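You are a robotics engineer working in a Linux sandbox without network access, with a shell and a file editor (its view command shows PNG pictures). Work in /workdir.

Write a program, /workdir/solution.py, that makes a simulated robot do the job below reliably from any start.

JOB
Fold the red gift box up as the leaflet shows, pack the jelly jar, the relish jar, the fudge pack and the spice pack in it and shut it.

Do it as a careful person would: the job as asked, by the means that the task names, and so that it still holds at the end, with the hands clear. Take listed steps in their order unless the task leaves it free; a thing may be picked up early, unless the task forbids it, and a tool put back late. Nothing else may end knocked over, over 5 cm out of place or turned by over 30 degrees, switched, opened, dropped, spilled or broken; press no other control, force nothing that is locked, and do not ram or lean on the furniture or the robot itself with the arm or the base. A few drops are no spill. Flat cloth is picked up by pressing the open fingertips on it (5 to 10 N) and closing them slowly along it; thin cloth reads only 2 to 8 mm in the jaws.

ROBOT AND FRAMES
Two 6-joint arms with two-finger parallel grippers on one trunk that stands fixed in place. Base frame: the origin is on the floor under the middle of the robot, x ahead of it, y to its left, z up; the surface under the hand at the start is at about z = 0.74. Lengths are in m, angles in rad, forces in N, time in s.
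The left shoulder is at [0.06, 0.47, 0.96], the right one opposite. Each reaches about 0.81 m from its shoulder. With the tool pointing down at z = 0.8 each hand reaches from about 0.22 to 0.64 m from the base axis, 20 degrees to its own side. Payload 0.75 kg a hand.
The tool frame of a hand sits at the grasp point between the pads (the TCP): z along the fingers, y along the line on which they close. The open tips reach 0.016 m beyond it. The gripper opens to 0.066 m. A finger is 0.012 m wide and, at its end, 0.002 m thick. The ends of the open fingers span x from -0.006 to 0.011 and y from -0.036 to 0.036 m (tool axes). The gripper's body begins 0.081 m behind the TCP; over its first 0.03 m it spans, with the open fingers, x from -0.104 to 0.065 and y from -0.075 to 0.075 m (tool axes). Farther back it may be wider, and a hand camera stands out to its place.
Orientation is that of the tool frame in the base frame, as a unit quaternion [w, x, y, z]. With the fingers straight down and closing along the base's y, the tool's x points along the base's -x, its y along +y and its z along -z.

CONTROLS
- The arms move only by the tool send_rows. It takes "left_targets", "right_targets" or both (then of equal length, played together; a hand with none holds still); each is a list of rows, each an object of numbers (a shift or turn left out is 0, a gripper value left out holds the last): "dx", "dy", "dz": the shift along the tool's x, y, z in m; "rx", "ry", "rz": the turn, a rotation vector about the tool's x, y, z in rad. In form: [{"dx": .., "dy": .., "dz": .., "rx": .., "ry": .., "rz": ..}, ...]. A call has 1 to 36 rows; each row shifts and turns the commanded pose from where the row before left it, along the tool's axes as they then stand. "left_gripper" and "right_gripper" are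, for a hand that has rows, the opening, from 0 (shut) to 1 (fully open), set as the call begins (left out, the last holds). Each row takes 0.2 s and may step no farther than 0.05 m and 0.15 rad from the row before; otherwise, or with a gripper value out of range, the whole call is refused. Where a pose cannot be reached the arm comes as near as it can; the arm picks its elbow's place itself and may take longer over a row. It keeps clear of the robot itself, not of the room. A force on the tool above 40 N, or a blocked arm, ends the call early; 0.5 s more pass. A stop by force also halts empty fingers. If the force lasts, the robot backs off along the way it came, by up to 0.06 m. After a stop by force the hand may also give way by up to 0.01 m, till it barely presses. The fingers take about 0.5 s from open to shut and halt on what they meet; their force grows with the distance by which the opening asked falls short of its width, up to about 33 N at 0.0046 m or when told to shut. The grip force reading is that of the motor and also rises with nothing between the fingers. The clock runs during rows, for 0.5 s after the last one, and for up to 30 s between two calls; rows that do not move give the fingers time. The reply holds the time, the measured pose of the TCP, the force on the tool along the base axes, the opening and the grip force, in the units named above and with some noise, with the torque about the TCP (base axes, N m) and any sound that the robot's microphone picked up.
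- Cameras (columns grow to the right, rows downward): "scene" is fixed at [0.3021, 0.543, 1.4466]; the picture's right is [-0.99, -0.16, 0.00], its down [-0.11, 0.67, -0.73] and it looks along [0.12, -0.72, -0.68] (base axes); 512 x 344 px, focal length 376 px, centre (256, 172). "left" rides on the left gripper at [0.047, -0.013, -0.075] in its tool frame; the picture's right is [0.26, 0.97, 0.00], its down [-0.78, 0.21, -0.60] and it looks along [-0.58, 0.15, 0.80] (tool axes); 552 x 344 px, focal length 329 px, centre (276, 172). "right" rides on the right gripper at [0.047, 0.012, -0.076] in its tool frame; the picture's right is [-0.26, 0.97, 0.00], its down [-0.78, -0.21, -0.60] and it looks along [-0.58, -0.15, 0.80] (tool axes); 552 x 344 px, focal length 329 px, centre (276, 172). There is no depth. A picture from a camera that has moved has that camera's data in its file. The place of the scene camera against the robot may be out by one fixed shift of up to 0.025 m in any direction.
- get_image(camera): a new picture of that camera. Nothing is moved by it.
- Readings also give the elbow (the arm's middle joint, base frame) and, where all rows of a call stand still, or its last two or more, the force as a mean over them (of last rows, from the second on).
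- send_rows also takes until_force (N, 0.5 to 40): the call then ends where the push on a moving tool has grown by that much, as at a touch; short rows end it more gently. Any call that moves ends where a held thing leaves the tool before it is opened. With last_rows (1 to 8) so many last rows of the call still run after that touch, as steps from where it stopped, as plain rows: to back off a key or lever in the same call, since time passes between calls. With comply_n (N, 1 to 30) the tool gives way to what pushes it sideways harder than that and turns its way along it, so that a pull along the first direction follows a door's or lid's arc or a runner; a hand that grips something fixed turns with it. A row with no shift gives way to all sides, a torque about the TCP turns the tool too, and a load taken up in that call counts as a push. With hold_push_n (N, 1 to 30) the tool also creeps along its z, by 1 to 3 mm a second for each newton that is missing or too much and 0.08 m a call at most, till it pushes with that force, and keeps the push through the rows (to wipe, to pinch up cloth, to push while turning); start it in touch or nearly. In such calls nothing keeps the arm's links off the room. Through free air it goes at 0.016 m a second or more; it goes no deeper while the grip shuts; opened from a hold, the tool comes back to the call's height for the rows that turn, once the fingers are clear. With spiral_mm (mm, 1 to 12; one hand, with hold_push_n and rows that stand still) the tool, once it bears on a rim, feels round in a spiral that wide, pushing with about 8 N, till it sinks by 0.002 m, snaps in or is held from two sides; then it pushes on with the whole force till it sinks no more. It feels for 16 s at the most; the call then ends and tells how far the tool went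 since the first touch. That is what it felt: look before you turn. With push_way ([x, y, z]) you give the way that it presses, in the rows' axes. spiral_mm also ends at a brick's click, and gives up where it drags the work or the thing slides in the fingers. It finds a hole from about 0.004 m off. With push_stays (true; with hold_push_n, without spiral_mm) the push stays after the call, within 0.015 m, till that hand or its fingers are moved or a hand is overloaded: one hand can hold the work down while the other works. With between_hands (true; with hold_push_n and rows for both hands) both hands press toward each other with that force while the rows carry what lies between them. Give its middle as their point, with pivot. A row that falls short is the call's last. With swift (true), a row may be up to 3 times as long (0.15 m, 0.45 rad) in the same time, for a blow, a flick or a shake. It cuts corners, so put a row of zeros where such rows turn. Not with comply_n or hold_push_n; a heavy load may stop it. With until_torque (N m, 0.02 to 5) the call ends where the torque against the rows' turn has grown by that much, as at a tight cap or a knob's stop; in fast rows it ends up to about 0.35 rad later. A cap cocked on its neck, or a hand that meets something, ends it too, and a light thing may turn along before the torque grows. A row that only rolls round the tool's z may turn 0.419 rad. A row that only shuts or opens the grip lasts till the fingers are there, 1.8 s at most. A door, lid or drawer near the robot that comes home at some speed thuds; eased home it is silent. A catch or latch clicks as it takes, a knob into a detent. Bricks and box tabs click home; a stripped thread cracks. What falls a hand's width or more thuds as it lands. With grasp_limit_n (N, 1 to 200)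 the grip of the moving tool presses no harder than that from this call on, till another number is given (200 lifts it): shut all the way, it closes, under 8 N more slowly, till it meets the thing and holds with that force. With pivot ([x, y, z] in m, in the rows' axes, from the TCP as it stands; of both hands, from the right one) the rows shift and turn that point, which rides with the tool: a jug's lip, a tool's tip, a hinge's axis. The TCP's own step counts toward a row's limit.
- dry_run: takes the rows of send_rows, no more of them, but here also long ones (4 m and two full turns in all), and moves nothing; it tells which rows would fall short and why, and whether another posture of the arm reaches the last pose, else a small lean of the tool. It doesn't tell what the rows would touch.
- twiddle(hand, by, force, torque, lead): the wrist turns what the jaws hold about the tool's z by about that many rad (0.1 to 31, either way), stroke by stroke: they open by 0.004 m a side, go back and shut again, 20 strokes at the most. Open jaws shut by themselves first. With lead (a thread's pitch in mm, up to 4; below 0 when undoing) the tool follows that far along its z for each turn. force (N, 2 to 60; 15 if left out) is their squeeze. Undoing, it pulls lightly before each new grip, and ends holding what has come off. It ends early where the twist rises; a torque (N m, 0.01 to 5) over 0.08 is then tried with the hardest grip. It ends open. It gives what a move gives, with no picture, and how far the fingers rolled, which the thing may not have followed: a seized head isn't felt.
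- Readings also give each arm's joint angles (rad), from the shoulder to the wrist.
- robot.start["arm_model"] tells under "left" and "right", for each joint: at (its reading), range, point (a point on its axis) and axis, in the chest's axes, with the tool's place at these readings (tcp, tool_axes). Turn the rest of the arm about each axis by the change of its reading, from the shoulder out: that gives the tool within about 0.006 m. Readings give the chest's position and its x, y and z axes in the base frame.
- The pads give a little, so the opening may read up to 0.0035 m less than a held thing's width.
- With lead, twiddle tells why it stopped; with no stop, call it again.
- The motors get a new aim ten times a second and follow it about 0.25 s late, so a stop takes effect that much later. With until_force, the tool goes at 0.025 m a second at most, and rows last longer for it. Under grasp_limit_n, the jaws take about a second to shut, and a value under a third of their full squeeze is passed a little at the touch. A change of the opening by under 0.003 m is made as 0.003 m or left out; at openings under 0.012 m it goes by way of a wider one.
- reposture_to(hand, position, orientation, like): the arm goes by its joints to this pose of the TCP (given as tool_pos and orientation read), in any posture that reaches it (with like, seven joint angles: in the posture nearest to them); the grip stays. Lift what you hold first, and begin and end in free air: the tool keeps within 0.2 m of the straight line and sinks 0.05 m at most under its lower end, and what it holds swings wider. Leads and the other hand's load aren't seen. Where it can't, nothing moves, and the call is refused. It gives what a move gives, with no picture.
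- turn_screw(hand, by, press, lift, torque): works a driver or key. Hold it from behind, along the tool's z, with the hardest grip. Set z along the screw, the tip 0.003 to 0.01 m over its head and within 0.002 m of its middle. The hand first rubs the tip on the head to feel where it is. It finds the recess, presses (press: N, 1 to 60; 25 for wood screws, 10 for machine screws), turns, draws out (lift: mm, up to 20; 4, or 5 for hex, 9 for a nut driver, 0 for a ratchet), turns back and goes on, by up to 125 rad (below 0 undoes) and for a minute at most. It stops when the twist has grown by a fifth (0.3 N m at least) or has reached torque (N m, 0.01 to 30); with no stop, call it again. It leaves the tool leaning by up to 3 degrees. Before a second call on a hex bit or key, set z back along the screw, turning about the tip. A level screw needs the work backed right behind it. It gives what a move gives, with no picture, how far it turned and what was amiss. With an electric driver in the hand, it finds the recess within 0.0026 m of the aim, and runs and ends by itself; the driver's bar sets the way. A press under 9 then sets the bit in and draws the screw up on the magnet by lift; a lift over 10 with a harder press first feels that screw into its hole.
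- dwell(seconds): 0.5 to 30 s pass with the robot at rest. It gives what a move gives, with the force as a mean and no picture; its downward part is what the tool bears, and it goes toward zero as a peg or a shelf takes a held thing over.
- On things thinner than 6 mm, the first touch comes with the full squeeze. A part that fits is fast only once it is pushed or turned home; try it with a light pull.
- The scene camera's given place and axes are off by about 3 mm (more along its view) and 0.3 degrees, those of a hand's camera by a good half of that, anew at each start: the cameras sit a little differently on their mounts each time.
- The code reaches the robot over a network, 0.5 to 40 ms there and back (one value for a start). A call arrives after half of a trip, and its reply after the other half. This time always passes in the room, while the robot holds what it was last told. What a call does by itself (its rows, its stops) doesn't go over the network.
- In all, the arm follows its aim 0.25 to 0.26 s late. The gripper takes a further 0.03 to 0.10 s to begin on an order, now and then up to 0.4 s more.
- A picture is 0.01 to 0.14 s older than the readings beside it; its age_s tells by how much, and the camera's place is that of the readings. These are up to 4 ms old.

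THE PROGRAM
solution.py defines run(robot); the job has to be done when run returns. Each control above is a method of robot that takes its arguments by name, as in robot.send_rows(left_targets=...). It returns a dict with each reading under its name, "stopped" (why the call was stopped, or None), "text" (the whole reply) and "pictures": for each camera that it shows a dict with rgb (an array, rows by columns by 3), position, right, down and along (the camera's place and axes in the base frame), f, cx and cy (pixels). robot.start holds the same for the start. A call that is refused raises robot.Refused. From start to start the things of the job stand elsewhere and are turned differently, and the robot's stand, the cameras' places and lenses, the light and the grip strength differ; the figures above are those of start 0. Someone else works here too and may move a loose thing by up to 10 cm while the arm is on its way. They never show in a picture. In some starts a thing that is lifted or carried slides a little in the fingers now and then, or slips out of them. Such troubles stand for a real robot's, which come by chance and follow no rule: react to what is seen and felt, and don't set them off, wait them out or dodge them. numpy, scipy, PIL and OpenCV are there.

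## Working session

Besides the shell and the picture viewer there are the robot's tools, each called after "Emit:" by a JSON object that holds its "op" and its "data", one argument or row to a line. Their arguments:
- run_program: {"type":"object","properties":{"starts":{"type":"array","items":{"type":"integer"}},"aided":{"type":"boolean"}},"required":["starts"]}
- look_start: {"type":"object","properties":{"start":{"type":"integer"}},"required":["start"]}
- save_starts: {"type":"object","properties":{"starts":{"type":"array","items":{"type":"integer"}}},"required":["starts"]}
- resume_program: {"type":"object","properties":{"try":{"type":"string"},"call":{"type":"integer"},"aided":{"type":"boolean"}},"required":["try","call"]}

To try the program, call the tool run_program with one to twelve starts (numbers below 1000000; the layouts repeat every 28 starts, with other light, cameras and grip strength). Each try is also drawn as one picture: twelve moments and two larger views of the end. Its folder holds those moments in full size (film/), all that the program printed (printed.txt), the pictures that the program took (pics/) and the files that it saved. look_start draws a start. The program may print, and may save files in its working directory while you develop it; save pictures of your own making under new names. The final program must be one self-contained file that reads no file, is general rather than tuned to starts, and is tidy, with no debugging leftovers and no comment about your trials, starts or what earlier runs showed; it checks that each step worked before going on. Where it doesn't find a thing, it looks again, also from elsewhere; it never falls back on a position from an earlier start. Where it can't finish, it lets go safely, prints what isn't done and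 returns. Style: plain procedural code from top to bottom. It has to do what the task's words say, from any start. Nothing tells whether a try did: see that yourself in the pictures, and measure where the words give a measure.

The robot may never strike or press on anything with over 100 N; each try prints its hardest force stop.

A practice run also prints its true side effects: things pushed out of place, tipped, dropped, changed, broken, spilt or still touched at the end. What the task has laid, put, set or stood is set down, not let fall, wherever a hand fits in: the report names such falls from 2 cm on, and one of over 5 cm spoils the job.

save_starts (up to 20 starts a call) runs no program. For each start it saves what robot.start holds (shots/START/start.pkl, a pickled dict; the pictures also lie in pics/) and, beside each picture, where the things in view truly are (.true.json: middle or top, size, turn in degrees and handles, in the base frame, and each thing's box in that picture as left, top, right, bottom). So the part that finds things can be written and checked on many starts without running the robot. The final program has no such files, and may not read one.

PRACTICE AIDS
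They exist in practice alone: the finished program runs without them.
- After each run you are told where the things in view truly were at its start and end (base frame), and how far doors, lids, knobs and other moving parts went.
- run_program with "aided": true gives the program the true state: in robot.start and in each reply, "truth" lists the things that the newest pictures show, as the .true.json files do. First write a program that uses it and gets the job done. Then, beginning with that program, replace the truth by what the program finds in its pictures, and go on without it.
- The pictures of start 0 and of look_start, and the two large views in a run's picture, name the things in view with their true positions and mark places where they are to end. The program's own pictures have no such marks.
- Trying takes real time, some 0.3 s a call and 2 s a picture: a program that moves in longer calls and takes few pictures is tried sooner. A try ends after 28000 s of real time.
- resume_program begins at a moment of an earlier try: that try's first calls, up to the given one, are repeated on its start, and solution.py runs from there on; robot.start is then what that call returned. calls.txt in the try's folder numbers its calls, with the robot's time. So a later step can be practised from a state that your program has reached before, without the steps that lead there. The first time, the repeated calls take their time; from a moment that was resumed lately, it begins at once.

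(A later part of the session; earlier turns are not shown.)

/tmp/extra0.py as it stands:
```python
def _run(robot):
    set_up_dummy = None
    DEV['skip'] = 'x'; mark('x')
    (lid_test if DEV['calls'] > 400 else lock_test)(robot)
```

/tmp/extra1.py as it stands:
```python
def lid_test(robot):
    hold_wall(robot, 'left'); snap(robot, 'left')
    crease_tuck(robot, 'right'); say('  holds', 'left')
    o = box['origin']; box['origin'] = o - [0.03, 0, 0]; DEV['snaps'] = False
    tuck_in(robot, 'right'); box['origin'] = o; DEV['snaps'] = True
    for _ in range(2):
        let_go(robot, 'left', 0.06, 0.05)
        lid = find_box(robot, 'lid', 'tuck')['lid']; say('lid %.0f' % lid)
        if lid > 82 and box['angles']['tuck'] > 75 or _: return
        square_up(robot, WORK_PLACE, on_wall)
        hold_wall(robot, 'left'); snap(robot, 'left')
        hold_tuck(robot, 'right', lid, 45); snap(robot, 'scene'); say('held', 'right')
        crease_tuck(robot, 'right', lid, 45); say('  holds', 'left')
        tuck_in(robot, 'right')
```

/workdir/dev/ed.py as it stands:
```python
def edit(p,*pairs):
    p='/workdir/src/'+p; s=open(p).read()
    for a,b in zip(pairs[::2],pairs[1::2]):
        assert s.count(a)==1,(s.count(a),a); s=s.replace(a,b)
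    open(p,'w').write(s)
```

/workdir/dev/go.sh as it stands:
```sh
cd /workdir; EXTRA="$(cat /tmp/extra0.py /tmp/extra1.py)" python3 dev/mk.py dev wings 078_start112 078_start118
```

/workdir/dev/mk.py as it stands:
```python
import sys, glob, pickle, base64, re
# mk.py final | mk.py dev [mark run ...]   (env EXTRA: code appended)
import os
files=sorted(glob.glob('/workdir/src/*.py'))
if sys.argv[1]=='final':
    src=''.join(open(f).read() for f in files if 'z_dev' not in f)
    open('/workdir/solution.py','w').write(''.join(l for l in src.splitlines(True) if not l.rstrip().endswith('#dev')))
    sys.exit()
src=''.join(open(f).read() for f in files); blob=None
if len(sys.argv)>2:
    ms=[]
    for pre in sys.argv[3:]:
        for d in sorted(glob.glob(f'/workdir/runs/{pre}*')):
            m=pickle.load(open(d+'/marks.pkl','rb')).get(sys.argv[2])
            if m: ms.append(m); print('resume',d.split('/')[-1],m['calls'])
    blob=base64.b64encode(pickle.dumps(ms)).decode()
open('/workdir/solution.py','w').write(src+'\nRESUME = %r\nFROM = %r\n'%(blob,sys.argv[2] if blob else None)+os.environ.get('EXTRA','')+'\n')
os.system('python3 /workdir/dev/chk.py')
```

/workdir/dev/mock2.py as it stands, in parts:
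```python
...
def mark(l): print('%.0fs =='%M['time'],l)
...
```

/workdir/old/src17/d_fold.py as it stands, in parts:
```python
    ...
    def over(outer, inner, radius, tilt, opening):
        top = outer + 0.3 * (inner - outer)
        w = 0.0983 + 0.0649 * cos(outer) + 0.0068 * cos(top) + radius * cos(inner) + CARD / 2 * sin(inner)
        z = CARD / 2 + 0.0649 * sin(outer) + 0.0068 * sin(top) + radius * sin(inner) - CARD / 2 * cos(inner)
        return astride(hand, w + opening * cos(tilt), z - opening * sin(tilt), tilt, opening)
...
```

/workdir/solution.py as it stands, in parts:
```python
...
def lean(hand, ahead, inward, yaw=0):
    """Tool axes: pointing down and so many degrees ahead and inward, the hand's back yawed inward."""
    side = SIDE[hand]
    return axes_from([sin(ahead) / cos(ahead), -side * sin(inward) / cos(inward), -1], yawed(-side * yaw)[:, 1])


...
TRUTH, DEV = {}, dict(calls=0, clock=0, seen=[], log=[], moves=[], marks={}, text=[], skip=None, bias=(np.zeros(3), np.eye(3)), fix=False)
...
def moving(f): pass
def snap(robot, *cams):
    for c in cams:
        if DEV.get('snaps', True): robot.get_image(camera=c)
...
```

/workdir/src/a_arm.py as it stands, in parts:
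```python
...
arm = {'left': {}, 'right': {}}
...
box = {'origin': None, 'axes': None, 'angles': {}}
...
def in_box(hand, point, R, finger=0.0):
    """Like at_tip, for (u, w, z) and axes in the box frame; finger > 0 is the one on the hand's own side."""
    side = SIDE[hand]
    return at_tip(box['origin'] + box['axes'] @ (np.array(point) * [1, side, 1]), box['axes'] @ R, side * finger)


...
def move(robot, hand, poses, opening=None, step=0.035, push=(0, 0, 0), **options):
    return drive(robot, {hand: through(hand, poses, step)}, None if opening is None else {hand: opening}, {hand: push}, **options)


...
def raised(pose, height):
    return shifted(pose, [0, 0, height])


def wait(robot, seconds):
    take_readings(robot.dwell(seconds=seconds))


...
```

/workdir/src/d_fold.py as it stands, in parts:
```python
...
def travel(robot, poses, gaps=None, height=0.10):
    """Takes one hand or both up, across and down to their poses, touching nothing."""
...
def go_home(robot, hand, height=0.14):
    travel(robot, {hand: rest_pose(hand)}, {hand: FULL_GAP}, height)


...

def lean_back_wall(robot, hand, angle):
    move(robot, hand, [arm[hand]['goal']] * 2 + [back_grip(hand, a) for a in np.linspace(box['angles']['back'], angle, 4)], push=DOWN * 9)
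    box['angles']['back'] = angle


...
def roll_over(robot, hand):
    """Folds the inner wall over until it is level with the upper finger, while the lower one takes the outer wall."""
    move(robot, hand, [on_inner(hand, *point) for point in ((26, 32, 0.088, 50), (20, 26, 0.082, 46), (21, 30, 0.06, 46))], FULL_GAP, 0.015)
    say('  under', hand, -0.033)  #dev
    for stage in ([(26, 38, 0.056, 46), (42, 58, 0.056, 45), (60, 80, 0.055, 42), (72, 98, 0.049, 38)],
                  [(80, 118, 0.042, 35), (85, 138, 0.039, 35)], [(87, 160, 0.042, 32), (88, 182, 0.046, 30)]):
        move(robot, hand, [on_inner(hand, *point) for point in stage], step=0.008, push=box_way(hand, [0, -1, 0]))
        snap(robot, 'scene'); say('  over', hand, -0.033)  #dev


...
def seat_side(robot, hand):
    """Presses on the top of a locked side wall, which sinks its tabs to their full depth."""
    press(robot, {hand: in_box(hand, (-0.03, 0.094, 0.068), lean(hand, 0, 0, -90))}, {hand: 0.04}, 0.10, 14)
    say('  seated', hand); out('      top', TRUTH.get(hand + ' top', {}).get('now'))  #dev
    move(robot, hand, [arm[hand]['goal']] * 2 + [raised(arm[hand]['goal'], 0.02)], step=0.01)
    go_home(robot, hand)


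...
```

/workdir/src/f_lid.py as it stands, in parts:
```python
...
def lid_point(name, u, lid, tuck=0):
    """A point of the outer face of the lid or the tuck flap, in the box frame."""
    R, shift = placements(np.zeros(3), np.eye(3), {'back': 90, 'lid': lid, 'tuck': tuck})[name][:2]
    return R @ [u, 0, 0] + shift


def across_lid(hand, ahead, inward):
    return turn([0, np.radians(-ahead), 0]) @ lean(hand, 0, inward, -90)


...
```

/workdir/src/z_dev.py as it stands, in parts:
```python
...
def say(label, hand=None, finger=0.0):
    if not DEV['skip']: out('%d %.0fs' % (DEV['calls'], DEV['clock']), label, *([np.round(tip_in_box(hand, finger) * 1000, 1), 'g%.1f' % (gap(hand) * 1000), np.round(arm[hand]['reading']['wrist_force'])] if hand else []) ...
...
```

```bash
cd /workdir; for d in $(ls runs | tail -1); do echo $d; cat runs/$d/dev.txt | cut -c1-160; done
```

```text
087_start112
455 872s   holds [-21.9  94.7  67.2] g49.8 [-5.  5. 17.] tuck=2 lw=89 rw=83 | 423 3 741 y2 t0
459 882s   bent [ 37.7  58.7 191.5] g2.1 [-6. -5.  4.] lid=-4 tuck=95 lw=89 rw=83 | 425 2 743 y2 t1
   see 465 look share 0.88 err [-2.6 -0.2  0.6] *tuck-1 lt-10 li+10 lw+7 rt-10 ri+10
465 891s   holds [-21.7  97.   66.3] g49.3 [-4.  2. 16.] tuck=55 lw=89 rw=83? | 425 2 741 y2 t0
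468 900s   at 15 68 [ -4.6   0.4 195.6] g57.1 [15. 16.  2.] lid=5 tuck=60 lw=89 rw=83 | 425 2 741 y2 t0
469 902s   at 32 84 [-33.   -0.5 161.7] g57.1 [ 0. -1.  8.] lid=17 tuck=96 lw=89 rw=83 | 425 2 741 y2 t0
470 904s   at 43 104 [-41.9  -2.3 123.6] g56.9 [-1. -1.  3.] lid=3 tuck=61 lw=89 rw=83 | 425 2 741 y2 t0
471 905s   at 50 124 [-33.8  -2.3 105.5] g50.0 [-10. -14.   1.] tuck=78 lw=89 rw=83 | 425 2 741 y2 t0
472 906s   at 58 128 [-34.7  -1.5  91.6] g47.0 [10. 16. -3.] lid=6 tuck=79 lw=89 rw=83 | 425 2 741 y2 t0
473 908s   at 66 122 [-41.5  -1.2  84.3] g47.0 [10. 14. -3.] lid=9 tuck=80 lw=89 rw=83 | 425 2 741 y2 t0
474 910s   at 73 111 [-50.5  -1.5  81. ] g51.0 [ -9. -14.   1.] lid=9 tuck=87 lw=89 rw=83 | 425 2 741 y2 t0
475 911s   at 79 98 [-55.4  -1.4  78.4] g55.0 [1. 3. 7.] lid=8 tuck=94 lw=89 rw=83 | 425 2 741 y2 t0
477 914s   pressed [-9.3  3.8 57.3] g55.0 [0. 2. 3.] lid=4 tuck=132? lw=89 rw=83? | 426 2 741 y2 t0
   see 487 find_box share 0.88 err [-3.1 -0.9  0.4] *lid+1 *tuck-2 lt-10 li+10 lw+7 rt-9 ri+10
487 933s lid 3 lid=3? tuck=54 lw=89 rw=83 | 426 2 741 y2 t0
489 940s   holds [-21.   96.9  66.4] g50.0 [-2.  2. 18.] lid=3 tuck=54 lw=89 rw=83? | 426 2 741 y2 t0
494 948s   pinch [ 26.   62.2 219. ] g2.1 [-5. -5.  4.] lid=2 tuck=48 lw=89 rw=83 | 426 2 741 y2 t0
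495 948s held [ 26.   62.2 219. ] g2.1 [-5. -5.  4.] lid=2 tuck=48 lw=89 rw=83 | 426 2 741 y2 t0
498 958s   bent [ 36.3  61.4 189.2] g2.1 [-7. -4.  4.] lid=-4 tuck=96 lw=89 rw=83 | 427 2 742 y3 t0
   see 504 look share 0.86 err [-2.9 -0.4 -0.1] *tuck-1 lt-10 li+10 lw+7 rt-9 ri+10
504 967s   holds [-21.   97.2  65.9] g50.0 [-2.  1. 17.] tuck=61 lw=89 rw=83? | 427 2 741 y3 t0
508 976s   at 15 68 [ -8.   -0.2 184.5] g56.7 [16. 18.  2.] lid=10 tuck=86 lw=89 rw=83 | 427 2 741 y3 t0
510 978s   at 32 84 [-35.9  -0.1 152.4] g57.3 [6. 6. 4.] lid=23 tuck=97 lw=89 rw=83 | 427 2 741 y3 t0
512 980s   at 43 104 [-44.7  -2.  118.3] g56.5 [-6. -7.  3.] lid=40 tuck=110 lw=89 rw=87 | 427 2 741 y3 t0
514 982s   at 50 124 [-36.2  -3.  103.2] g48.9 [-11. -13.   4.] lid=47 tuck=127 lw=89 rw=88 | 427 2 741 y3 t0
516 984s   at 58 128 [-36.3  -3.5  90.7] g46.2 [ 9. 13.  2.] lid=55 tuck=132 lw=89 rw=88 | 427 2 741 y2 t0
518 985s   at 66 122 [-40.4  -2.9  83.1] g46.8 [12. 15.  0.] lid=61 tuck=130 lw=89 rw=88 | 427 2 741 y2 t0
520 987s   at 73 111 [-48.8  -2.   77.5] g52.1 [-7. -8.  5.] lid=68 tuck=122 lw=89 rw=89 | 427 2 741 y2 t0
522 989s   at 79 98 [-54.5  -1.5  74.5] g56.7 [ 0. -0.  6.] lid=73 tuck=114 lw=89 rw=89 | 427 2 741 y2 t0
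525 992s   pressed [-6.9 -0.8 64.4] g55.0 [ 0.  2. 13.] lid=91 tuck=89? lw=89 rw=89 | 427 2 741 y2 t0
   see 535 find_box share 0.91 err [-1.7 -2.7  0.6] *lid+6 *tuck+1 lt-10 li+10 lw+7 rt-9 ri+10
535 1011s lid 97 lid=91 tuck=89? lw=89 rw=89 | 427 1 741 y2 t0?
535 1011s END lid=91 tuck=89? lw=89 rw=89 | 427 1 741 y2 t0?
```

```bash
cd /workdir; sed -i "s/box\['origin'\] = o - \[0.03, 0, 0\]/box['origin'] = o + [0.018, 0, -0.004]/; s/tuck_in(robot, 'right'); box\['origin'\] = o; DEV/fail_it(robot); box['origin'] = o; DEV/" /tmp/extra1.py; cat >> /tmp/extra1.py <<'EOF'
def fail_it(robot):
    box['origin'] = box['origin'] - [0.018, 0, -0.004]
    def on(angle): return in_box('right', lid_point('lid', 0.215, angle), across_lid('right', max(-5, 60 - angle), 14), -0.025)
    travel(robot, {'right': raised(on(20), 0.1)}, {'right': 0.05}, 0.3)
    move(robot, 'right', [in_box('right', lid_point('tuck', 0.27, a, 50), across_lid('right', 10, 14), -0.025) for a in (5, 20, 35, 50)] + [on(a) for a in (65, 75, 85, 88)], step=0.012)
    say('failing', 'right'); wait(robot, 3)
    move(robot, 'right', [raised(arm['right']['goal'], 0.1)], step=0.012); go_home(robot, 'right', 0.2)
EOF
sh dev/go.sh; grep -h -A1 "seated" runs/07[2-6]*/dev.txt | grep -v '^--' | paste - - | awk '{print $4,$5,$6,$7,$8,$9,$10,$11,$12,$NF}' | cut -c1-80 | pr -2 -t -w 170
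```

```text
dups []
unused []
resume 078_start112 453
resume 078_start118 241
[-30.5 91.6 69.1] g40.0 [-4. 5. 16.] | 422 89.8					     [-31.3 92.7 67. ] g40.0 [ 3. -4. 14.] 87.8
[-29.2 91. 67.8] g39.7 [-4. -5. 14.] | 422 88.4					     [-30.2 93.7 66.8] g39.8 [ 2. 4. 20.] | 87.7
[-28.4 92.4 69.1] g40.0 [ 1. -0. 19.] | 89.5					     [-30.3 92.3 68.2] g39.8 [-0. 0. 15.] | 436 88.8
[-29.7 93. 69.2] g39.8 [ 3. 2. 17.] | 89.4					     [-30. 91.2 68.6] g40.0 [ 4. 6. 16.] | 87.0
[-30.7 92.1 67.3] g39.8 [-2. 2. 13.] | 431 83.7					     [-30.5 93. 67.3] g40.0 [ 4. -3. 16.] | 86.4
[-30. 91.8 68.4] g39.8 [ 3. 4. 18.] | 88.5					     [-29.4 91.9 69.4] g39.8 [ 0. -0. 17.] | 88.1
[-30.2 91.7 70.1] g39.9 [-6. 5. 17.] | 425 90.5					     [-30.4 90.8 67.1] g39.8 [ 0. -2. 15.] | 87.0
[-30.3 94.6 67.7] g39.5 [-6. -6. 18.] | 425 88.9				     [-28.2 93.5 69.4] g39.4 [ 0. 1. 17.] | 87.7
[-28.9 93.2 68.1] g40.0 [-4. 4. 14.] | 420 88.0					     [-30.5 93.2 67.6] g39.8 [ 3. -3. 17.] | 88.0
[-28.5 93.9 67.8] g39.9 [ 3. 4. 16.] | 87.1					     [-29.3 91.8 69.2] g39.5 [-3. -2. 17.] | 419 88.0
[-31.5 93.2 67.6] g39.8 [-6. 6. 15.] | 427 88.3					     [-27.5 90.8 68.2] g39.8 [ 3. -3. 14.] | 85.0
[-28.7 92.8 68. ] g39.8 [ 6. 5. 18.] 89.1					     [-29.7 92. 68.7] g40.0 [-1. -1. 18.] | 417 89.6
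[-31. 92.2 67.6] g39.4 [-2. 3. 17.] | 421 88.7					     [-29.3 93.7 69.5] g40.1 [-3. 3. 20.] | 416 89.2
[-30.4 92.5 68.4] g39.9 [ 6. 6. 17.] | 87.7					     [-29.9 91.7 67.8] g39.7 [ 3. 3. 17.] | 88.4
[-29.7 92.7 66.9] g40.0 [ 4. -3. 15.] | 87.7					     [-31. 91.4 66.1] g39.9 [ 7. -6. 18.] | 89.6
[-29.4 92. 69.3] g40.0 [ 3. 3. 17.] | 89.5					     [-28.9 93. 68.9] g39.5 [ 4. 4. 19.] | 88.6
[-29.6 92.1 68.6] g40.0 [ 3. -1. 17.] | 88.2					     [-29.7 93.5 69.6] g40.0 [ 5. -3. 17.] | 89.3
[-30.7 92.8 67.7] g40.2 [-1. -1. 17.] | 427 89.2				     [-31.4 92.1 67.7] g40.0 [ 5. 5. 18.] | 89.4
[-29.3 91. 67.3] g40.0 [-1. 2. 15.] | 411 88.7					     [-29.5 91.9 67.4] g40.0 [ 4. -3. 17.] | 89.4
[-29.1 92. 69.4] g40.0 [ 3. 2. 18.] | 88.9					     [-27.9 91.6 69. ] g39.8 [ 3. 4. 17.] 88.7
[-29.6 92.5 67.2] g40.0 [-0. -2. 16.] | 417 88.9				     [-29.3 90.8 69. ] g40.0 [ 3. -2. 17.] 89.0
[-30.1 92. 69.5] g39.6 [-5. -6. 16.] | 417 89.2					     [-30.6 91.5 69.4] g40.0 [-3. -1. 16.] | 421 87.9
[-30.4 92.2 68.3] g40.0 [ 4. -3. 18.] | 89.3					     [-29.8 91.7 68.7] g39.9 [ 4. -5. 16.] | 87.1
[-30.4 94.3 67. ] g39.8 [-0. 0. 16.] | 87.1					     [-31.1 92.8 66.5] g39.9 [ 0. 1. 15.] | 86.5
[-27.5 94.8 66.1] g40.0 [-2. 2. 16.] | 417 89.1					     [-29.6 90. 70.2] g40.1 [ 1. 0. 21.] | 90.6
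[-30.4 91.3 66.5] g40.1 [ 6. 8. 16.] | 89.2					     [-31.3 92.4 68.3] g39.7 [ 5. 5. 19.] | 89.3
[-28.9 92.6 68.5] g39.8 [-5. 5. 17.] | 436 88.4					     [-30.2 94.4 65.9] g40.0 [ 1. -1. 20.] | 88.7
[-30.9 92.5 68.5] g40.0 [-0. -1. 16.] | 436 86.6				     [-27.8 93.7 66.5] g39.8 [-8. -9. 15.] | 426 87.9
```

Emit:
{"op": "resume_program", "data": {
  "try": "078_start112",
  "call": 453,
  "aided": true
}}

```text
start 112: the program ran to its end; ended at 1020 s after 86 calls; force stops 0; side effects: none; picture: runs/088_start112/film.png
truly, at the start (base frame, m): red gift box middle [0.337, -0.051, 0.741], turned -105.0 degrees; jelly jar middle [0.534, 0.167, 0.76], turned 33.0 degrees; red gift box inside top [0.341, -0.052, 0.743], turned -105.0 degrees; relish jar middle [0.53, -0.334, 0.76], turned 94.0 degrees; fudge pack middle [0.661, 0.149, 0.75], turned -149.0 degrees; spice pack middle [0.619, -0.318, 0.75], turned 56.0 degrees; red gift box right back ear middle [0.397, -0.195, 0.741], turned to 0.0 degrees (shut 90.0, open 0.0); red gift box right wall top middle [0.294, -0.212, 0.741], turned to 0.0 degrees (shut 90.0, open 0.0); red gift box right lid wing middle [0.495, -0.208, 0.741], turned to 0.0 degrees (shut 90.0, open 0.0); red gift box right inner wall middle [0.285, -0.247, 0.741], turned to 0.0 degrees (shut 90.0, open 0.0); red gift box right outer wall middle [0.303, -0.178, 0.741], turned to 0.0 degrees (shut 90.0, open 0.0); red gift box back wall middle [0.43, -0.076, 0.741], turned to -0.0 degrees (shut 90.0, open 0.0); red gift box lid middle [0.522, -0.1, 0.741], turned to -0.0 degrees (shut 90.0, open 0.0); red gift box right front ear middle [0.213, -0.146, 0.741], turned to -0.0 degrees (shut 90.0, open 0.0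); red gift box tuck flap middle [0.61, -0.123, 0.741], turned to -0.0 degrees (shut 90.0, open 0.0); red gift box front wall middle [0.244, -0.027, 0.741], turned to 0.0 degrees (shut 90.0, open 0.0)
truly, at the end (base frame, m): red gift box right wall top middle [0.427, -0.095, 0.807], turned to 88.5 degrees (shut 90.0, open 0.0); red gift box left wall top middle [0.43, 0.095, 0.807], turned to 88.7 degrees (shut 90.0, open 0.0); red gift box right outer wall middle [0.427, -0.098, 0.774], turned to 89.6 degrees (shut 90.0, open 0.0); red gift box right lid wing middle [0.428, -0.087, 0.78], turned to 89.1 degrees (shut 90.0, open 0.0); red gift box right inner wall middle [0.427, -0.091, 0.775], turned to 90.9 degrees (shut 90.0, open 0.0); red gift box left outer wall middle [0.43, 0.099, 0.774], turned to 89.6 degrees (shut 90.0, open 0.0); red gift box left lid wing middle [0.43, 0.088, 0.78], turned to 89.1 degrees (shut 90.0, open 0.0); red gift box left inner wall middle [0.43, 0.092, 0.775], turned to 90.6 degrees (shut 90.0, open 0.0); red gift box front wall middle [0.364, 0.001, 0.774], turned to 89.2 degrees (shut 90.0, open 0.0); red gift box lid middle [0.429, 0.0, 0.804], turned to 90.9 degrees (shut 90.0, open 0.0); red gift box back wall middle [0.492, -0.001, 0.774], turned to 91.2 degrees (shut 90.0, open 0.0)
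truly, parts that move: red gift box right back ear turns from 90 (shut) to 0 (open) degrees: 0 at the start, 0 to 0 on the way, 0 at the end; red gift box right wall top turns from 90 (shut) to 0 (open) degrees: 0 at the start, 0 to 89.8 on the way, 88.5 at the end; red gift box right lid wing turns from 90 (shut) to 0 (open) degrees: 0 at the start, 0 to 89.1 on the way, 89.1 at the end; red gift box right inner wall turns from 90 (shut) to 0 (open) degrees: 0 at the start, 0 to 90.9 on the way, 90.9 at the end; red gift box right outer wall turns from 90 (shut) to 0 (open) degrees: 0 at the start, 0 to 90.4 on the way, 89.6 at the end; red gift box back wall turns from 90 (shut) to 0 (open) degrees: -0 at the start, -0 to 91.2 on the way, 91.2 at the end; red gift box lid turns from 90 (shut) to 0 (open) degrees: -0 at the start, -8 to 91 on the way, 90.9 at the end; red gift box right front ear turns from 90 (shut) to 0 (open) degrees: -0 at the start, -0 to -0 on the way, -0 at the end
```

```bash
cd /workdir; for d in $(ls runs | tail -1); do echo $d; cat runs/$d/dev.txt | cut -c1-160; done
```

```text
088_start112
455 872s   holds [-21.9  94.5  67.2] g49.8 [-4.  4. 18.] tuck=2 lw=89 rw=83 | 423 3 741 y2 t0
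459 882s   bent [ 38.   58.6 191.4] g2.1 [-6. -6.  4.] lid=-4 tuck=95 lw=89 rw=83 | 425 3 743 y2 t1
   see 465 look share 0.88 err [-2.6 -0.1  0.5] *tuck-2 lt-10 li+10 lw+7 rt-10 ri+10
465 890s   holds [-21.4  96.5  66.6] g49.3 [-4.  2. 16.] tuck=55 lw=89 rw=83? | 425 2 741 y2 t0
468 903s failing [-48.2  -3.9  78. ] g49.3 [-2.  1.  7.] lid=54 tuck=98 lw=89 rw=88 | 476 3 741 y9 t0
   see 479 find_box share 0.87 err [-3.1 -1.5 -0.1] *lid-1 *tuck-1 lt-9 li+10 lw+7 rt-9 ri+10
479 923s lid 29 lid=30? tuck=60 lw=89 rw=85 | 477 3 741 y10 t0
   see 489 find_box share 0.88 err [-2.9 -2.2  0.3] lt-9 li+9 lw+7 rt-9 ri+9
489 940s   dragged lid=23? tuck=60 lw=89 rw=83 | 428 1 741 y-1 t0
491 948s   holds [-21.6  93.6  69.6] g50.0 [-7.  4. 18.] lid=24 tuck=60 lw=89 rw=83 | 428 1 741 y-1 t0
496 957s   pinch [-31.9  63.6 189.2] g2.3 [-6. -6.  2.] lid=25 tuck=53 lw=89 rw=83 | 428 1 741 y-1 t0
497 957s held [-31.9  63.6 189.2] g2.3 [-6. -6.  2.] lid=25 tuck=53 lw=89 rw=83 | 428 1 741 y-1 t0
500 967s   bent [ 42.9  63.2 188.8] g2.1 [-6. -3.  5.] lid=-8 tuck=98 lw=89 rw=83 | 429 1 742 y-1 t0
   see 506 look share 0.87 err [-2.6 -1.1  0.3] *tuck-3 lt-9 li+9 lw+7 rt-9 ri+9
506 975s   holds [-22.4  92.3  69.4] g50.0 [-3.  3. 19.] lid=6 tuck=60 lw=89 rw=83? | 429 1 741 y-1 t0
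510 984s   at 15 68 [-10.8  -1.7 184.4] g56.9 [15. 16.  2.] lid=13 tuck=84 lw=89 rw=83 | 429 1 741 y-1 t0
512 986s   at 32 84 [-41.8  -1.9 150.8] g56.9 [1. 2. 6.] lid=29 tuck=91 lw=89 rw=85 | 429 1 741 y-1 t0
514 988s   at 43 104 [-48.   -2.4 116.7] g56.9 [-4. -4.  5.] lid=42 tuck=107 lw=89 rw=88 | 429 0 741 y-1 t0
516 990s   at 50 124 [-37.8  -3.6 101.5] g50.6 [-6. -7.  4.] lid=49 tuck=125 lw=89 rw=88 | 429 0 741 y-1 t0
   ! call 517 ['lid_test', 'tuck_in', 'move'] ['stopped in row 2 (right hand): the held thing left the tool; the commanded pose is now the measured one']
520 994s   at 58 128 [-39.3  -2.3  94.6] g46.2 [10. 15.  1.] lid=54 tuck=128 lw=89 rw=88 | 429 0 741 y-1 t0
522 995s   at 66 122 [-42.5  -1.9  88.1] g46.8 [12. 16.  0.] lid=58 tuck=126 lw=89 rw=88 | 429 0 741 y-1 t0
524 997s   at 73 111 [-51.7  -0.7  83.4] g50.6 [-7. -9.  4.] lid=65 tuck=118 lw=89 rw=88 | 429 0 741 y-1 t0
526 998s   at 79 98 [-58.6  -0.5  77.8] g55.6 [-2. -3.  6.] lid=72 tuck=106 lw=89 rw=89 | 429 0 741 y-1 t0
529 1001s   pressed [-10.9   2.6  64.3] g54.6 [-0. -1.  8.] lid=91 tuck=89? lw=89 rw=89 | 429 0 741 y-1 t0
   BAD 539 find_box share 0.93 err [-1.6 -2.7  0.3] *lid+13 *tuck+1 lt-9 li+9 lw+7 rt-8 ri+9
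539 1020s lid 103 lid=91 tuck=89? lw=89 rw=89 | 429 0 741 y-1 t0?
539 1020s END lid=91 tuck=89? lw=89 rw=89 | 429 0 741 y-1 t0?
```

```bash
cd /workdir; python3 - <<'EOF'
exec(open('/workdir/dev/ed.py').read())
edit('d_fold.py',"lean(hand, 0, 0, -90))}, {hand: 0.04}, 0.10, 14)","lean(hand, 0, 0, -90))}, {hand: 0.04}, 0.10, 17)",
'''    """Folds the inner wall over until it is level with the upper finger, while the lower one takes the outer wall."""''',
'''    """Folds the inner wall level with the upper finger, while the lower one takes the outer wall."""''',
'''def lean_back_wall(robot, hand, angle):
''','''def lean_back_wall(robot, hand, angle):
    """Tilts the held back wall. Unless it is upright, its ear stands higher than the side wall can fold over."""
''')
EOF
python3 dev/mk.py dev; python3 dev/mock2.py 3 all | cut -c1-170 | tail -42; python3 dev/mk.py final; python3 dev/chk.py; grep -c "DEV\|snap(\|say(\|mark(\|moving(" solution.py; cp solution.py old/final_089.py; cp -r src old/src18; sed -n '/^def shut_lid/,/^# ---/p' solution.py
```

```text
dups []
unused []
257s == front
331s == lears
397s == rears
425s == router
   ? hold_back>take_hold>pinch 7 rows l rail/lw 2@6
   ? hold_back>take_hold>pinch 3 rows l rail/lw 2@0
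   ? hold_back>lean_back_wall 6 rows l rail/lw 2@0
460s == held
   ? fold_tray>lean_back_wall 6 rows l rail/lw 2@0
   ? fold_tray>roll_down 2 rows r block/rw 2@1; r block/lid 5@1
   ? fold_tray>roll_down 2 rows r block/lid 0@0; r block/tuck 1@0; r block/rw 0@0
   ? fold_tray>roll_down 2 rows r block/lid 0@0; r block/tuck 2@0; r block/rw 0@0
474s == rolled
   ? fold_tray>lock_side 3 rows r block/lid 0@0; r block/rw 0@0
   ? fold_tray>lock_side 5 rows r block/lid 0@0; r block/rw 0@0
   ? fold_tray>lock_side 13 rows r block/lid 0@2; r block/rw 0@0
   ? fold_tray>lock_side 3 rows r block/lid 0@0; r block/rw 0@0
   ? fold_tray>lock_side 5 rows r block/lid 0@0; r block/rw 0@0
482s == right
   ? fold_tray>let_go 2 rows l rail/lw 2@0
   ? fold_tray>let_go 6 rows l rail/lw 2@0
516s == louter
   ? fold_tray>roll_down 2 rows l block/lw 3@1
   ? fold_tray>roll_down 2 rows l block/lid 3@1; l block/lw 2@0
   ? fold_tray>roll_down 2 rows l block/lid 3@0; l block/lw 3@0
581s   took jelly jar ('left',)
600s == jelly jar
609s   took relish jar ('right',)
   ? pack>put_in>set_down 3 rows r f-/jj 3@0
628s == relish jar
638s   took fudge pack ('left',)
   ? pack>put_in>set_down 5 rows l f+/floor 5@3; l f+/front 4@3; l f-/floor 5@3; l f-/front 4@3
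   ? pack>put_in>set_down 3 rows l f+/floor 5@0; l f+/front 4@0; l f-/floor 5@0; l f-/front 4@0
657s == fudge pack
667s   took spice pack ('right',)
   ? pack>put_in>set_down 5 rows r f+/floor 5@3; r f+/front 4@3; r f-/floor 5@3; r f-/front 4@3
   ? pack>put_in>set_down 3 rows r f+/floor 5@0; r f+/front 4@0; r f-/floor 5@0; r f-/front 4@0
686s == spice pack
762s == wings
   ? hold_wall>press>travel 24 rows l f-/lw 3@20
786s == creased
826s == end
dups []
unused []
0
def shut_lid(robot):
    """Steps 6 and 7 of the leaflet."""
    square_up(robot, WORK_PLACE, on_wall)
    hold_tuck(robot, 'left')
    fold_wing(robot, 'right')
    let_go(robot, 'left', 0.09)
    find_box(robot)
    hold_tuck(robot, 'right')
    fold_wing(robot, 'left')
    hold_wall(robot, 'left')
    crease_tuck(robot, 'right')
    for _ in range(4):
        if sunk('left') < 0.012:
            tuck_in(robot, 'right')
        let_go(robot, 'left', 0.06, 0.05)
        lid = find_box(robot, 'lid', 'tuck')['lid']
        if lid > 82 and box['angles']['tuck'] > 75:
            return
        square_up(robot, WORK_PLACE, on_wall)
        hold_wall(robot, 'left')
        if lid < 64:
            hold_tuck(robot, 'right', lid, 45)
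            crease_tuck(robot, 'right', lid, 45)
    raise Stuck('the lid does not stay shut')


# ---------------------------------------------------------------- the job
```

Emit:
{"op": "run_program", "data": {
  "starts": [122,123,124,125,126,127,128,129,130,131,132,133]
}}

```text
start 122: the program ran to its end; ended at 975 s after 538 calls; force stops 0; side effects: none; picture: runs/089_start122/film.png
truly, at the start (base frame, m): red gift box middle [0.3, 0.078, 0.741], turned -114.0 degrees; jelly jar middle [0.438, 0.34, 0.76], turned 57.0 degrees; red gift box inside top [0.303, 0.077, 0.743], turned -114.0 degrees; relish jar middle [0.636, -0.104, 0.76], turned -114.0 degrees; fudge pack middle [0.498, 0.232, 0.75], turned -2.0 degrees; spice pack middle [0.384, -0.214, 0.75], turned -153.0 degrees; red gift box left wall top middle [0.368, 0.231, 0.741], turned to 0.0 degrees (shut 90.0, open 0.0); red gift box left outer wall middle [0.353, 0.198, 0.741], turned to 0.0 degrees (shut 90.0, open 0.0); red gift box left inner wall middle [0.383, 0.263, 0.741], turned to 0.0 degrees (shut 90.0, open 0.0); red gift box left front ear middle [0.264, 0.23, 0.741], turned to -0.0 degrees (shut 90.0, open 0.0); red gift box left back ear middle [0.437, 0.152, 0.741], turned to 0.0 degrees (shut 90.0, open 0.0); red gift box front wall middle [0.212, 0.118, 0.741], turned to 0.0 degrees (shut 90.0, open 0.0); red gift box right outer wall middle [0.246, -0.041, 0.741], turned to 0.0 degrees (shut 90.0, open 0.0); red gift box right back ear middle [0.336, -0.073, 0.741], turned to 0.0 degrees (shut 90.0, open 0.0); red gift box right wall top middle [0.231, -0.074, 0.741], turned to 0.0 degrees (shut 90.0, open 0.0); red gift box right inner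 wall middle [0.217, -0.106, 0.741], turned to 0.0 degrees (shut 90.0, open 0.0)
truly, at the end (base frame, m): red gift box right wall top middle [0.418, -0.099, 0.807], turned to 88.7 degrees (shut 90.0, open 0.0); red gift box left wall top middle [0.417, 0.092, 0.807], turned to 89.2 degrees (shut 90.0, open 0.0); red gift box right outer wall middle [0.418, -0.102, 0.774], turned to 89.6 degrees (shut 90.0, open 0.0); red gift box right inner wall middle [0.418, -0.095, 0.775], turned to 90.7 degrees (shut 90.0, open 0.0); red gift box left outer wall middle [0.417, 0.095, 0.774], turned to 89.6 degrees (shut 90.0, open 0.0); red gift box right lid wing middle [0.418, -0.09, 0.78], turned to 92.2 degrees (shut 90.0, open 0.0); red gift box left inner wall middle [0.417, 0.088, 0.775], turned to 90.2 degrees (shut 90.0, open 0.0); red gift box left lid wing middle [0.417, 0.083, 0.78], turned to 90.1 degrees (shut 90.0, open 0.0); red gift box front wall middle [0.353, -0.004, 0.774], turned to 89.2 degrees (shut 90.0, open 0.0); red gift box lid middle [0.418, -0.004, 0.804], turned to 90.9 degrees (shut 90.0, open 0.0); red gift box back wall middle [0.481, -0.003, 0.774], turned to 91.1 degrees (shut 90.0, open 0.0)
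truly, parts that move: red gift box left wall top turns from 90 (shut) to 0 (open) degrees: 0 at the start, -0.2 to 99.2 on the way, 89.2 at the end; red gift box left outer wall turns from 90 (shut) to 0 (open) degrees: 0 at the start, -4 to 90.4 on the way, 89.6 at the end; red gift box left inner wall turns from 90 (shut) to 0 (open) degrees: 0 at the start, 0 to 105.5 on the way, 90.2 at the end; red gift box left front ear turns from 90 (shut) to 0 (open) degrees: -0 at the start, -24.9 to 159.6 on the way, 89.6 at the end; red gift box left back ear turns from 90 (shut) to 0 (open) degrees: 0 at the start, -26.9 to 146 on the way, 89.6 at the end; red gift box front wall turns from 90 (shut) to 0 (open) degrees: 0 at the start, 0 to 92.1 on the way, 89.2 at the end; red gift box right outer wall turns from 90 (shut) to 0 (open) degrees: 0 at the start, -3.6 to 90.4 on the way, 89.6 at the end; red gift box right back ear turns from 90 (shut) to 0 (open) degrees: 0 at the start, -8 to 146.2 on the way, 89.6 at the end
The box is folded, packed and shut.

start 123: the program ran to its end; ended at 876 s after 470 calls; force stops 0; side effects: none; picture: runs/089_start123/film.png
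truly, at the start (base frame, m): red gift box middle [0.33, -0.08, 0.741], turned -112.0 degrees; jelly jar middle [0.676, 0.212, 0.76], turned -134.0 degrees; red gift box inside top [0.334, -0.081, 0.743], turned -112.0 degrees; relish jar middle [0.507, -0.312, 0.76], turned 165.0 degrees; fudge pack middle [0.639, 0.129, 0.75], turned 13.0 degrees; spice pack middle [0.682, -0.348, 0.75], turned 160.0 degrees; red gift box right back ear middle [0.371, -0.23, 0.741], turned to 0.0 degrees (shut 90.0, open 0.0); red gift box right lid wing middle [0.466, -0.256, 0.741], turned to 0.0 degrees (shut 90.0, open 0.0); red gift box right outer wall middle [0.28, -0.201, 0.741], turned to 0.0 degrees (shut 90.0, open 0.0); red gift box right wall top middle [0.267, -0.234, 0.741], turned to 0.0 degrees (shut 90.0, open 0.0); red gift box right inner wall middle [0.253, -0.267, 0.741], turned to 0.0 degrees (shut 90.0, open 0.0); red gift box back wall middle [0.419, -0.116, 0.741], turned to -0.0 degrees (shut 90.0, open 0.0); red gift box lid middle [0.507, -0.152, 0.741], turned to -0.0 degrees (shut 90.0, open 0.0); red gift box right front ear middle [0.195, -0.158, 0.741], turned to -0.0 degrees (shut 90.0, open 0.0); red gift box tuck flap middle [0.592, -0.187, 0.741], turned to -0.0 degrees (shut 90.0, open 0.0); red gift box front wall middle [0.241, -0.043, 0.741], turned to 0.0 degrees (shut 90.0, open 0.0)
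truly, at the end (base frame, m): red gift box left wall top middle [0.427, 0.097, 0.807], turned to 90.2 degrees (shut 90.0, open 0.0); red gift box right wall top middle [0.435, -0.093, 0.807], turned to 89.4 degrees (shut 90.0, open 0.0); red gift box left outer wall middle [0.427, 0.1, 0.774], turned to 89.6 degrees (shut 90.0, open 0.0); red gift box left inner wall middle [0.428, 0.093, 0.774], turned to 89.1 degrees (shut 90.0, open 0.0); red gift box left lid wing middle [0.428, 0.088, 0.78], turned to 90.5 degrees (shut 90.0, open 0.0); red gift box right outer wall middle [0.435, -0.097, 0.774], turned to 89.6 degrees (shut 90.0, open 0.0); red gift box right inner wall middle [0.435, -0.09, 0.775], turned to 89.9 degrees (shut 90.0, open 0.0); red gift box right lid wing middle [0.435, -0.085, 0.78], turned to 89.9 degrees (shut 90.0, open 0.0); red gift box front wall middle [0.367, -0.001, 0.774], turned to 89.2 degrees (shut 90.0, open 0.0); red gift box lid middle [0.431, 0.002, 0.804], turned to 90.9 degrees (shut 90.0, open 0.0); red gift box back wall middle [0.494, 0.004, 0.774], turned to 91.1 degrees (shut 90.0, open 0.0)
truly, parts that move: red gift box right back ear turns from 90 (shut) to 0 (open) degrees: 0 at the start, -7.4 to 145.3 on the way, 89.6 at the end; red gift box right lid wing turns from 90 (shut) to 0 (open) degrees: 0 at the start, 0 to 150.8 on the way, 89.9 at the end; red gift box right outer wall turns from 90 (shut) to 0 (open) degrees: 0 at the start, -4 to 90.4 on the way, 89.6 at the end; red gift box right wall top turns from 90 (shut) to 0 (open) degrees: 0 at the start, -0.2 to 99.2 on the way, 89.4 at the end; red gift box right inner wall turns from 90 (shut) to 0 (open) degrees: 0 at the start, 0 to 111 on the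 way, 89.9 at the end; red gift box back wall turns from 90 (shut) to 0 (open) degrees: -0 at the start, -0 to 139.6 on the way, 91.1 at the end; red gift box lid turns from 90 (shut) to 0 (open) degrees: -0 at the start, -4.9 to 91 on the way, 90.9 at the end; red gift box right front ear turns from 90 (shut) to 0 (open) degrees: -0 at the start, -31 to 148.8 on the way, 89.6 at the end
The box is folded, packed and shut.

start 124: the program ran to its end; ended at 943 s after 505 calls; force stops 0; side effects: none; picture: runs/089_start124/film.png
truly, at the start (base frame, m): red gift box middle [0.328, 0.075, 0.741], turned -103.0 degrees; jelly jar middle [0.483, 0.253, 0.76], turned -33.0 degrees; red gift box inside top [0.332, 0.074, 0.743], turned -103.0 degrees; relish jar middle [0.471, -0.144, 0.76], turned 17.0 degrees; fudge pack middle [0.503, 0.336, 0.75], turned 127.0 degrees; spice pack middle [0.592, -0.14, 0.75], turned -69.0 degrees; red gift box left inner wall middle [0.373, 0.272, 0.741], turned to 0.0 degrees (shut 90.0, open 0.0); red gift box left wall top middle [0.365, 0.237, 0.741], turned to 0.0 degrees (shut 90.0, open 0.0); red gift box right outer wall middle [0.299, -0.053, 0.741], turned to 0.0 degrees (shut 90.0, open 0.0); red gift box left back ear middle [0.448, 0.174, 0.741], turned to 0.0 degrees (shut 90.0, open 0.0); red gift box right wall top middle [0.291, -0.088, 0.741], turned to 0.0 degrees (shut 90.0, open 0.0); red gift box left outer wall middle [0.357, 0.202, 0.741], turned to 0.0 degrees (shut 90.0, open 0.0); red gift box right inner wall middle [0.283, -0.123, 0.741], turned to 0.0 degrees (shut 90.0, open 0.0); red gift box right front ear middle [0.208, -0.025, 0.741], turned to -0.0 degrees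 (shut 90.0, open 0.0); red gift box right back ear middle [0.394, -0.067, 0.741], turned to 0.0 degrees (shut 90.0, open 0.0); red gift box left lid wing middle [0.541, 0.14, 0.741], turned to 0.0 degrees (shut 90.0, open 0.0)
truly, at the end (base frame, m): red gift box right wall top middle [0.412, -0.097, 0.807], turned to 88.9 degrees (shut 90.0, open 0.0); red gift box left wall top middle [0.404, 0.093, 0.807], turned to 88.8 degrees (shut 90.0, open 0.0); red gift box right outer wall middle [0.412, -0.1, 0.774], turned to 89.6 degrees (shut 90.0, open 0.0); red gift box left outer wall middle [0.404, 0.096, 0.774], turned to 89.6 degrees (shut 90.0, open 0.0); red gift box right inner wall middle [0.412, -0.093, 0.775], turned to 90.4 degrees (shut 90.0, open 0.0); red gift box left inner wall middle [0.404, 0.089, 0.775], turned to 90.6 degrees (shut 90.0, open 0.0); red gift box right lid wing middle [0.411, -0.087, 0.78], turned to 93.6 degrees (shut 90.0, open 0.0); red gift box left lid wing middle [0.405, 0.084, 0.78], turned to 92.6 degrees (shut 90.0, open 0.0); red gift box front wall middle [0.344, -0.005, 0.774], turned to 89.2 degrees (shut 90.0, open 0.0); red gift box lid middle [0.408, -0.002, 0.804], turned to 90.9 degrees (shut 90.0, open 0.0); red gift box back wall middle [0.471, 0.001, 0.774], turned to 91.1 degrees (shut 90.0, open 0.0)
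truly, parts that move: red gift box left inner wall turns from 90 (shut) to 0 (open) degrees: 0 at the start, -0.2 to 109.3 on the way, 90.6 at the end; red gift box left wall top turns from 90 (shut) to 0 (open) degrees: 0 at the start, -4.6 to 98.9 on the way, 88.8 at the end; red gift box right outer wall turns from 90 (shut) to 0 (open) degrees: 0 at the start, -2.4 to 90.5 on the way, 89.6 at the end; red gift box left back ear turns from 90 (shut) to 0 (open) degrees: 0 at the start, -27.4 to 143.9 on the way, 89.6 at the end; red gift box right wall top turns from 90 (shut) to 0 (open) degrees: 0 at the start, -0.7 to 98.9 on the way, 88.9 at the end; red gift box left outer wall turns from 90 (shut) to 0 (open) degrees: 0 at the start, -3.1 to 90.4 on the way, 89.6 at the end; red gift box right inner wall turns from 90 (shut) to 0 (open) degrees: 0 at the start, 0 to 110.6 on the way, 90.4 at the end; red gift box right front ear turns from 90 (shut) to 0 (open) degrees: -0 at the start, -29.7 to 157.3 on the way, 89.6 at the end
The box is folded, packed and shut.

start 125: the program ran to its end; ended at 939 s after 510 calls; force stops 2, the hardest at 40 N; side effects: none; picture: runs/089_start125/film.png
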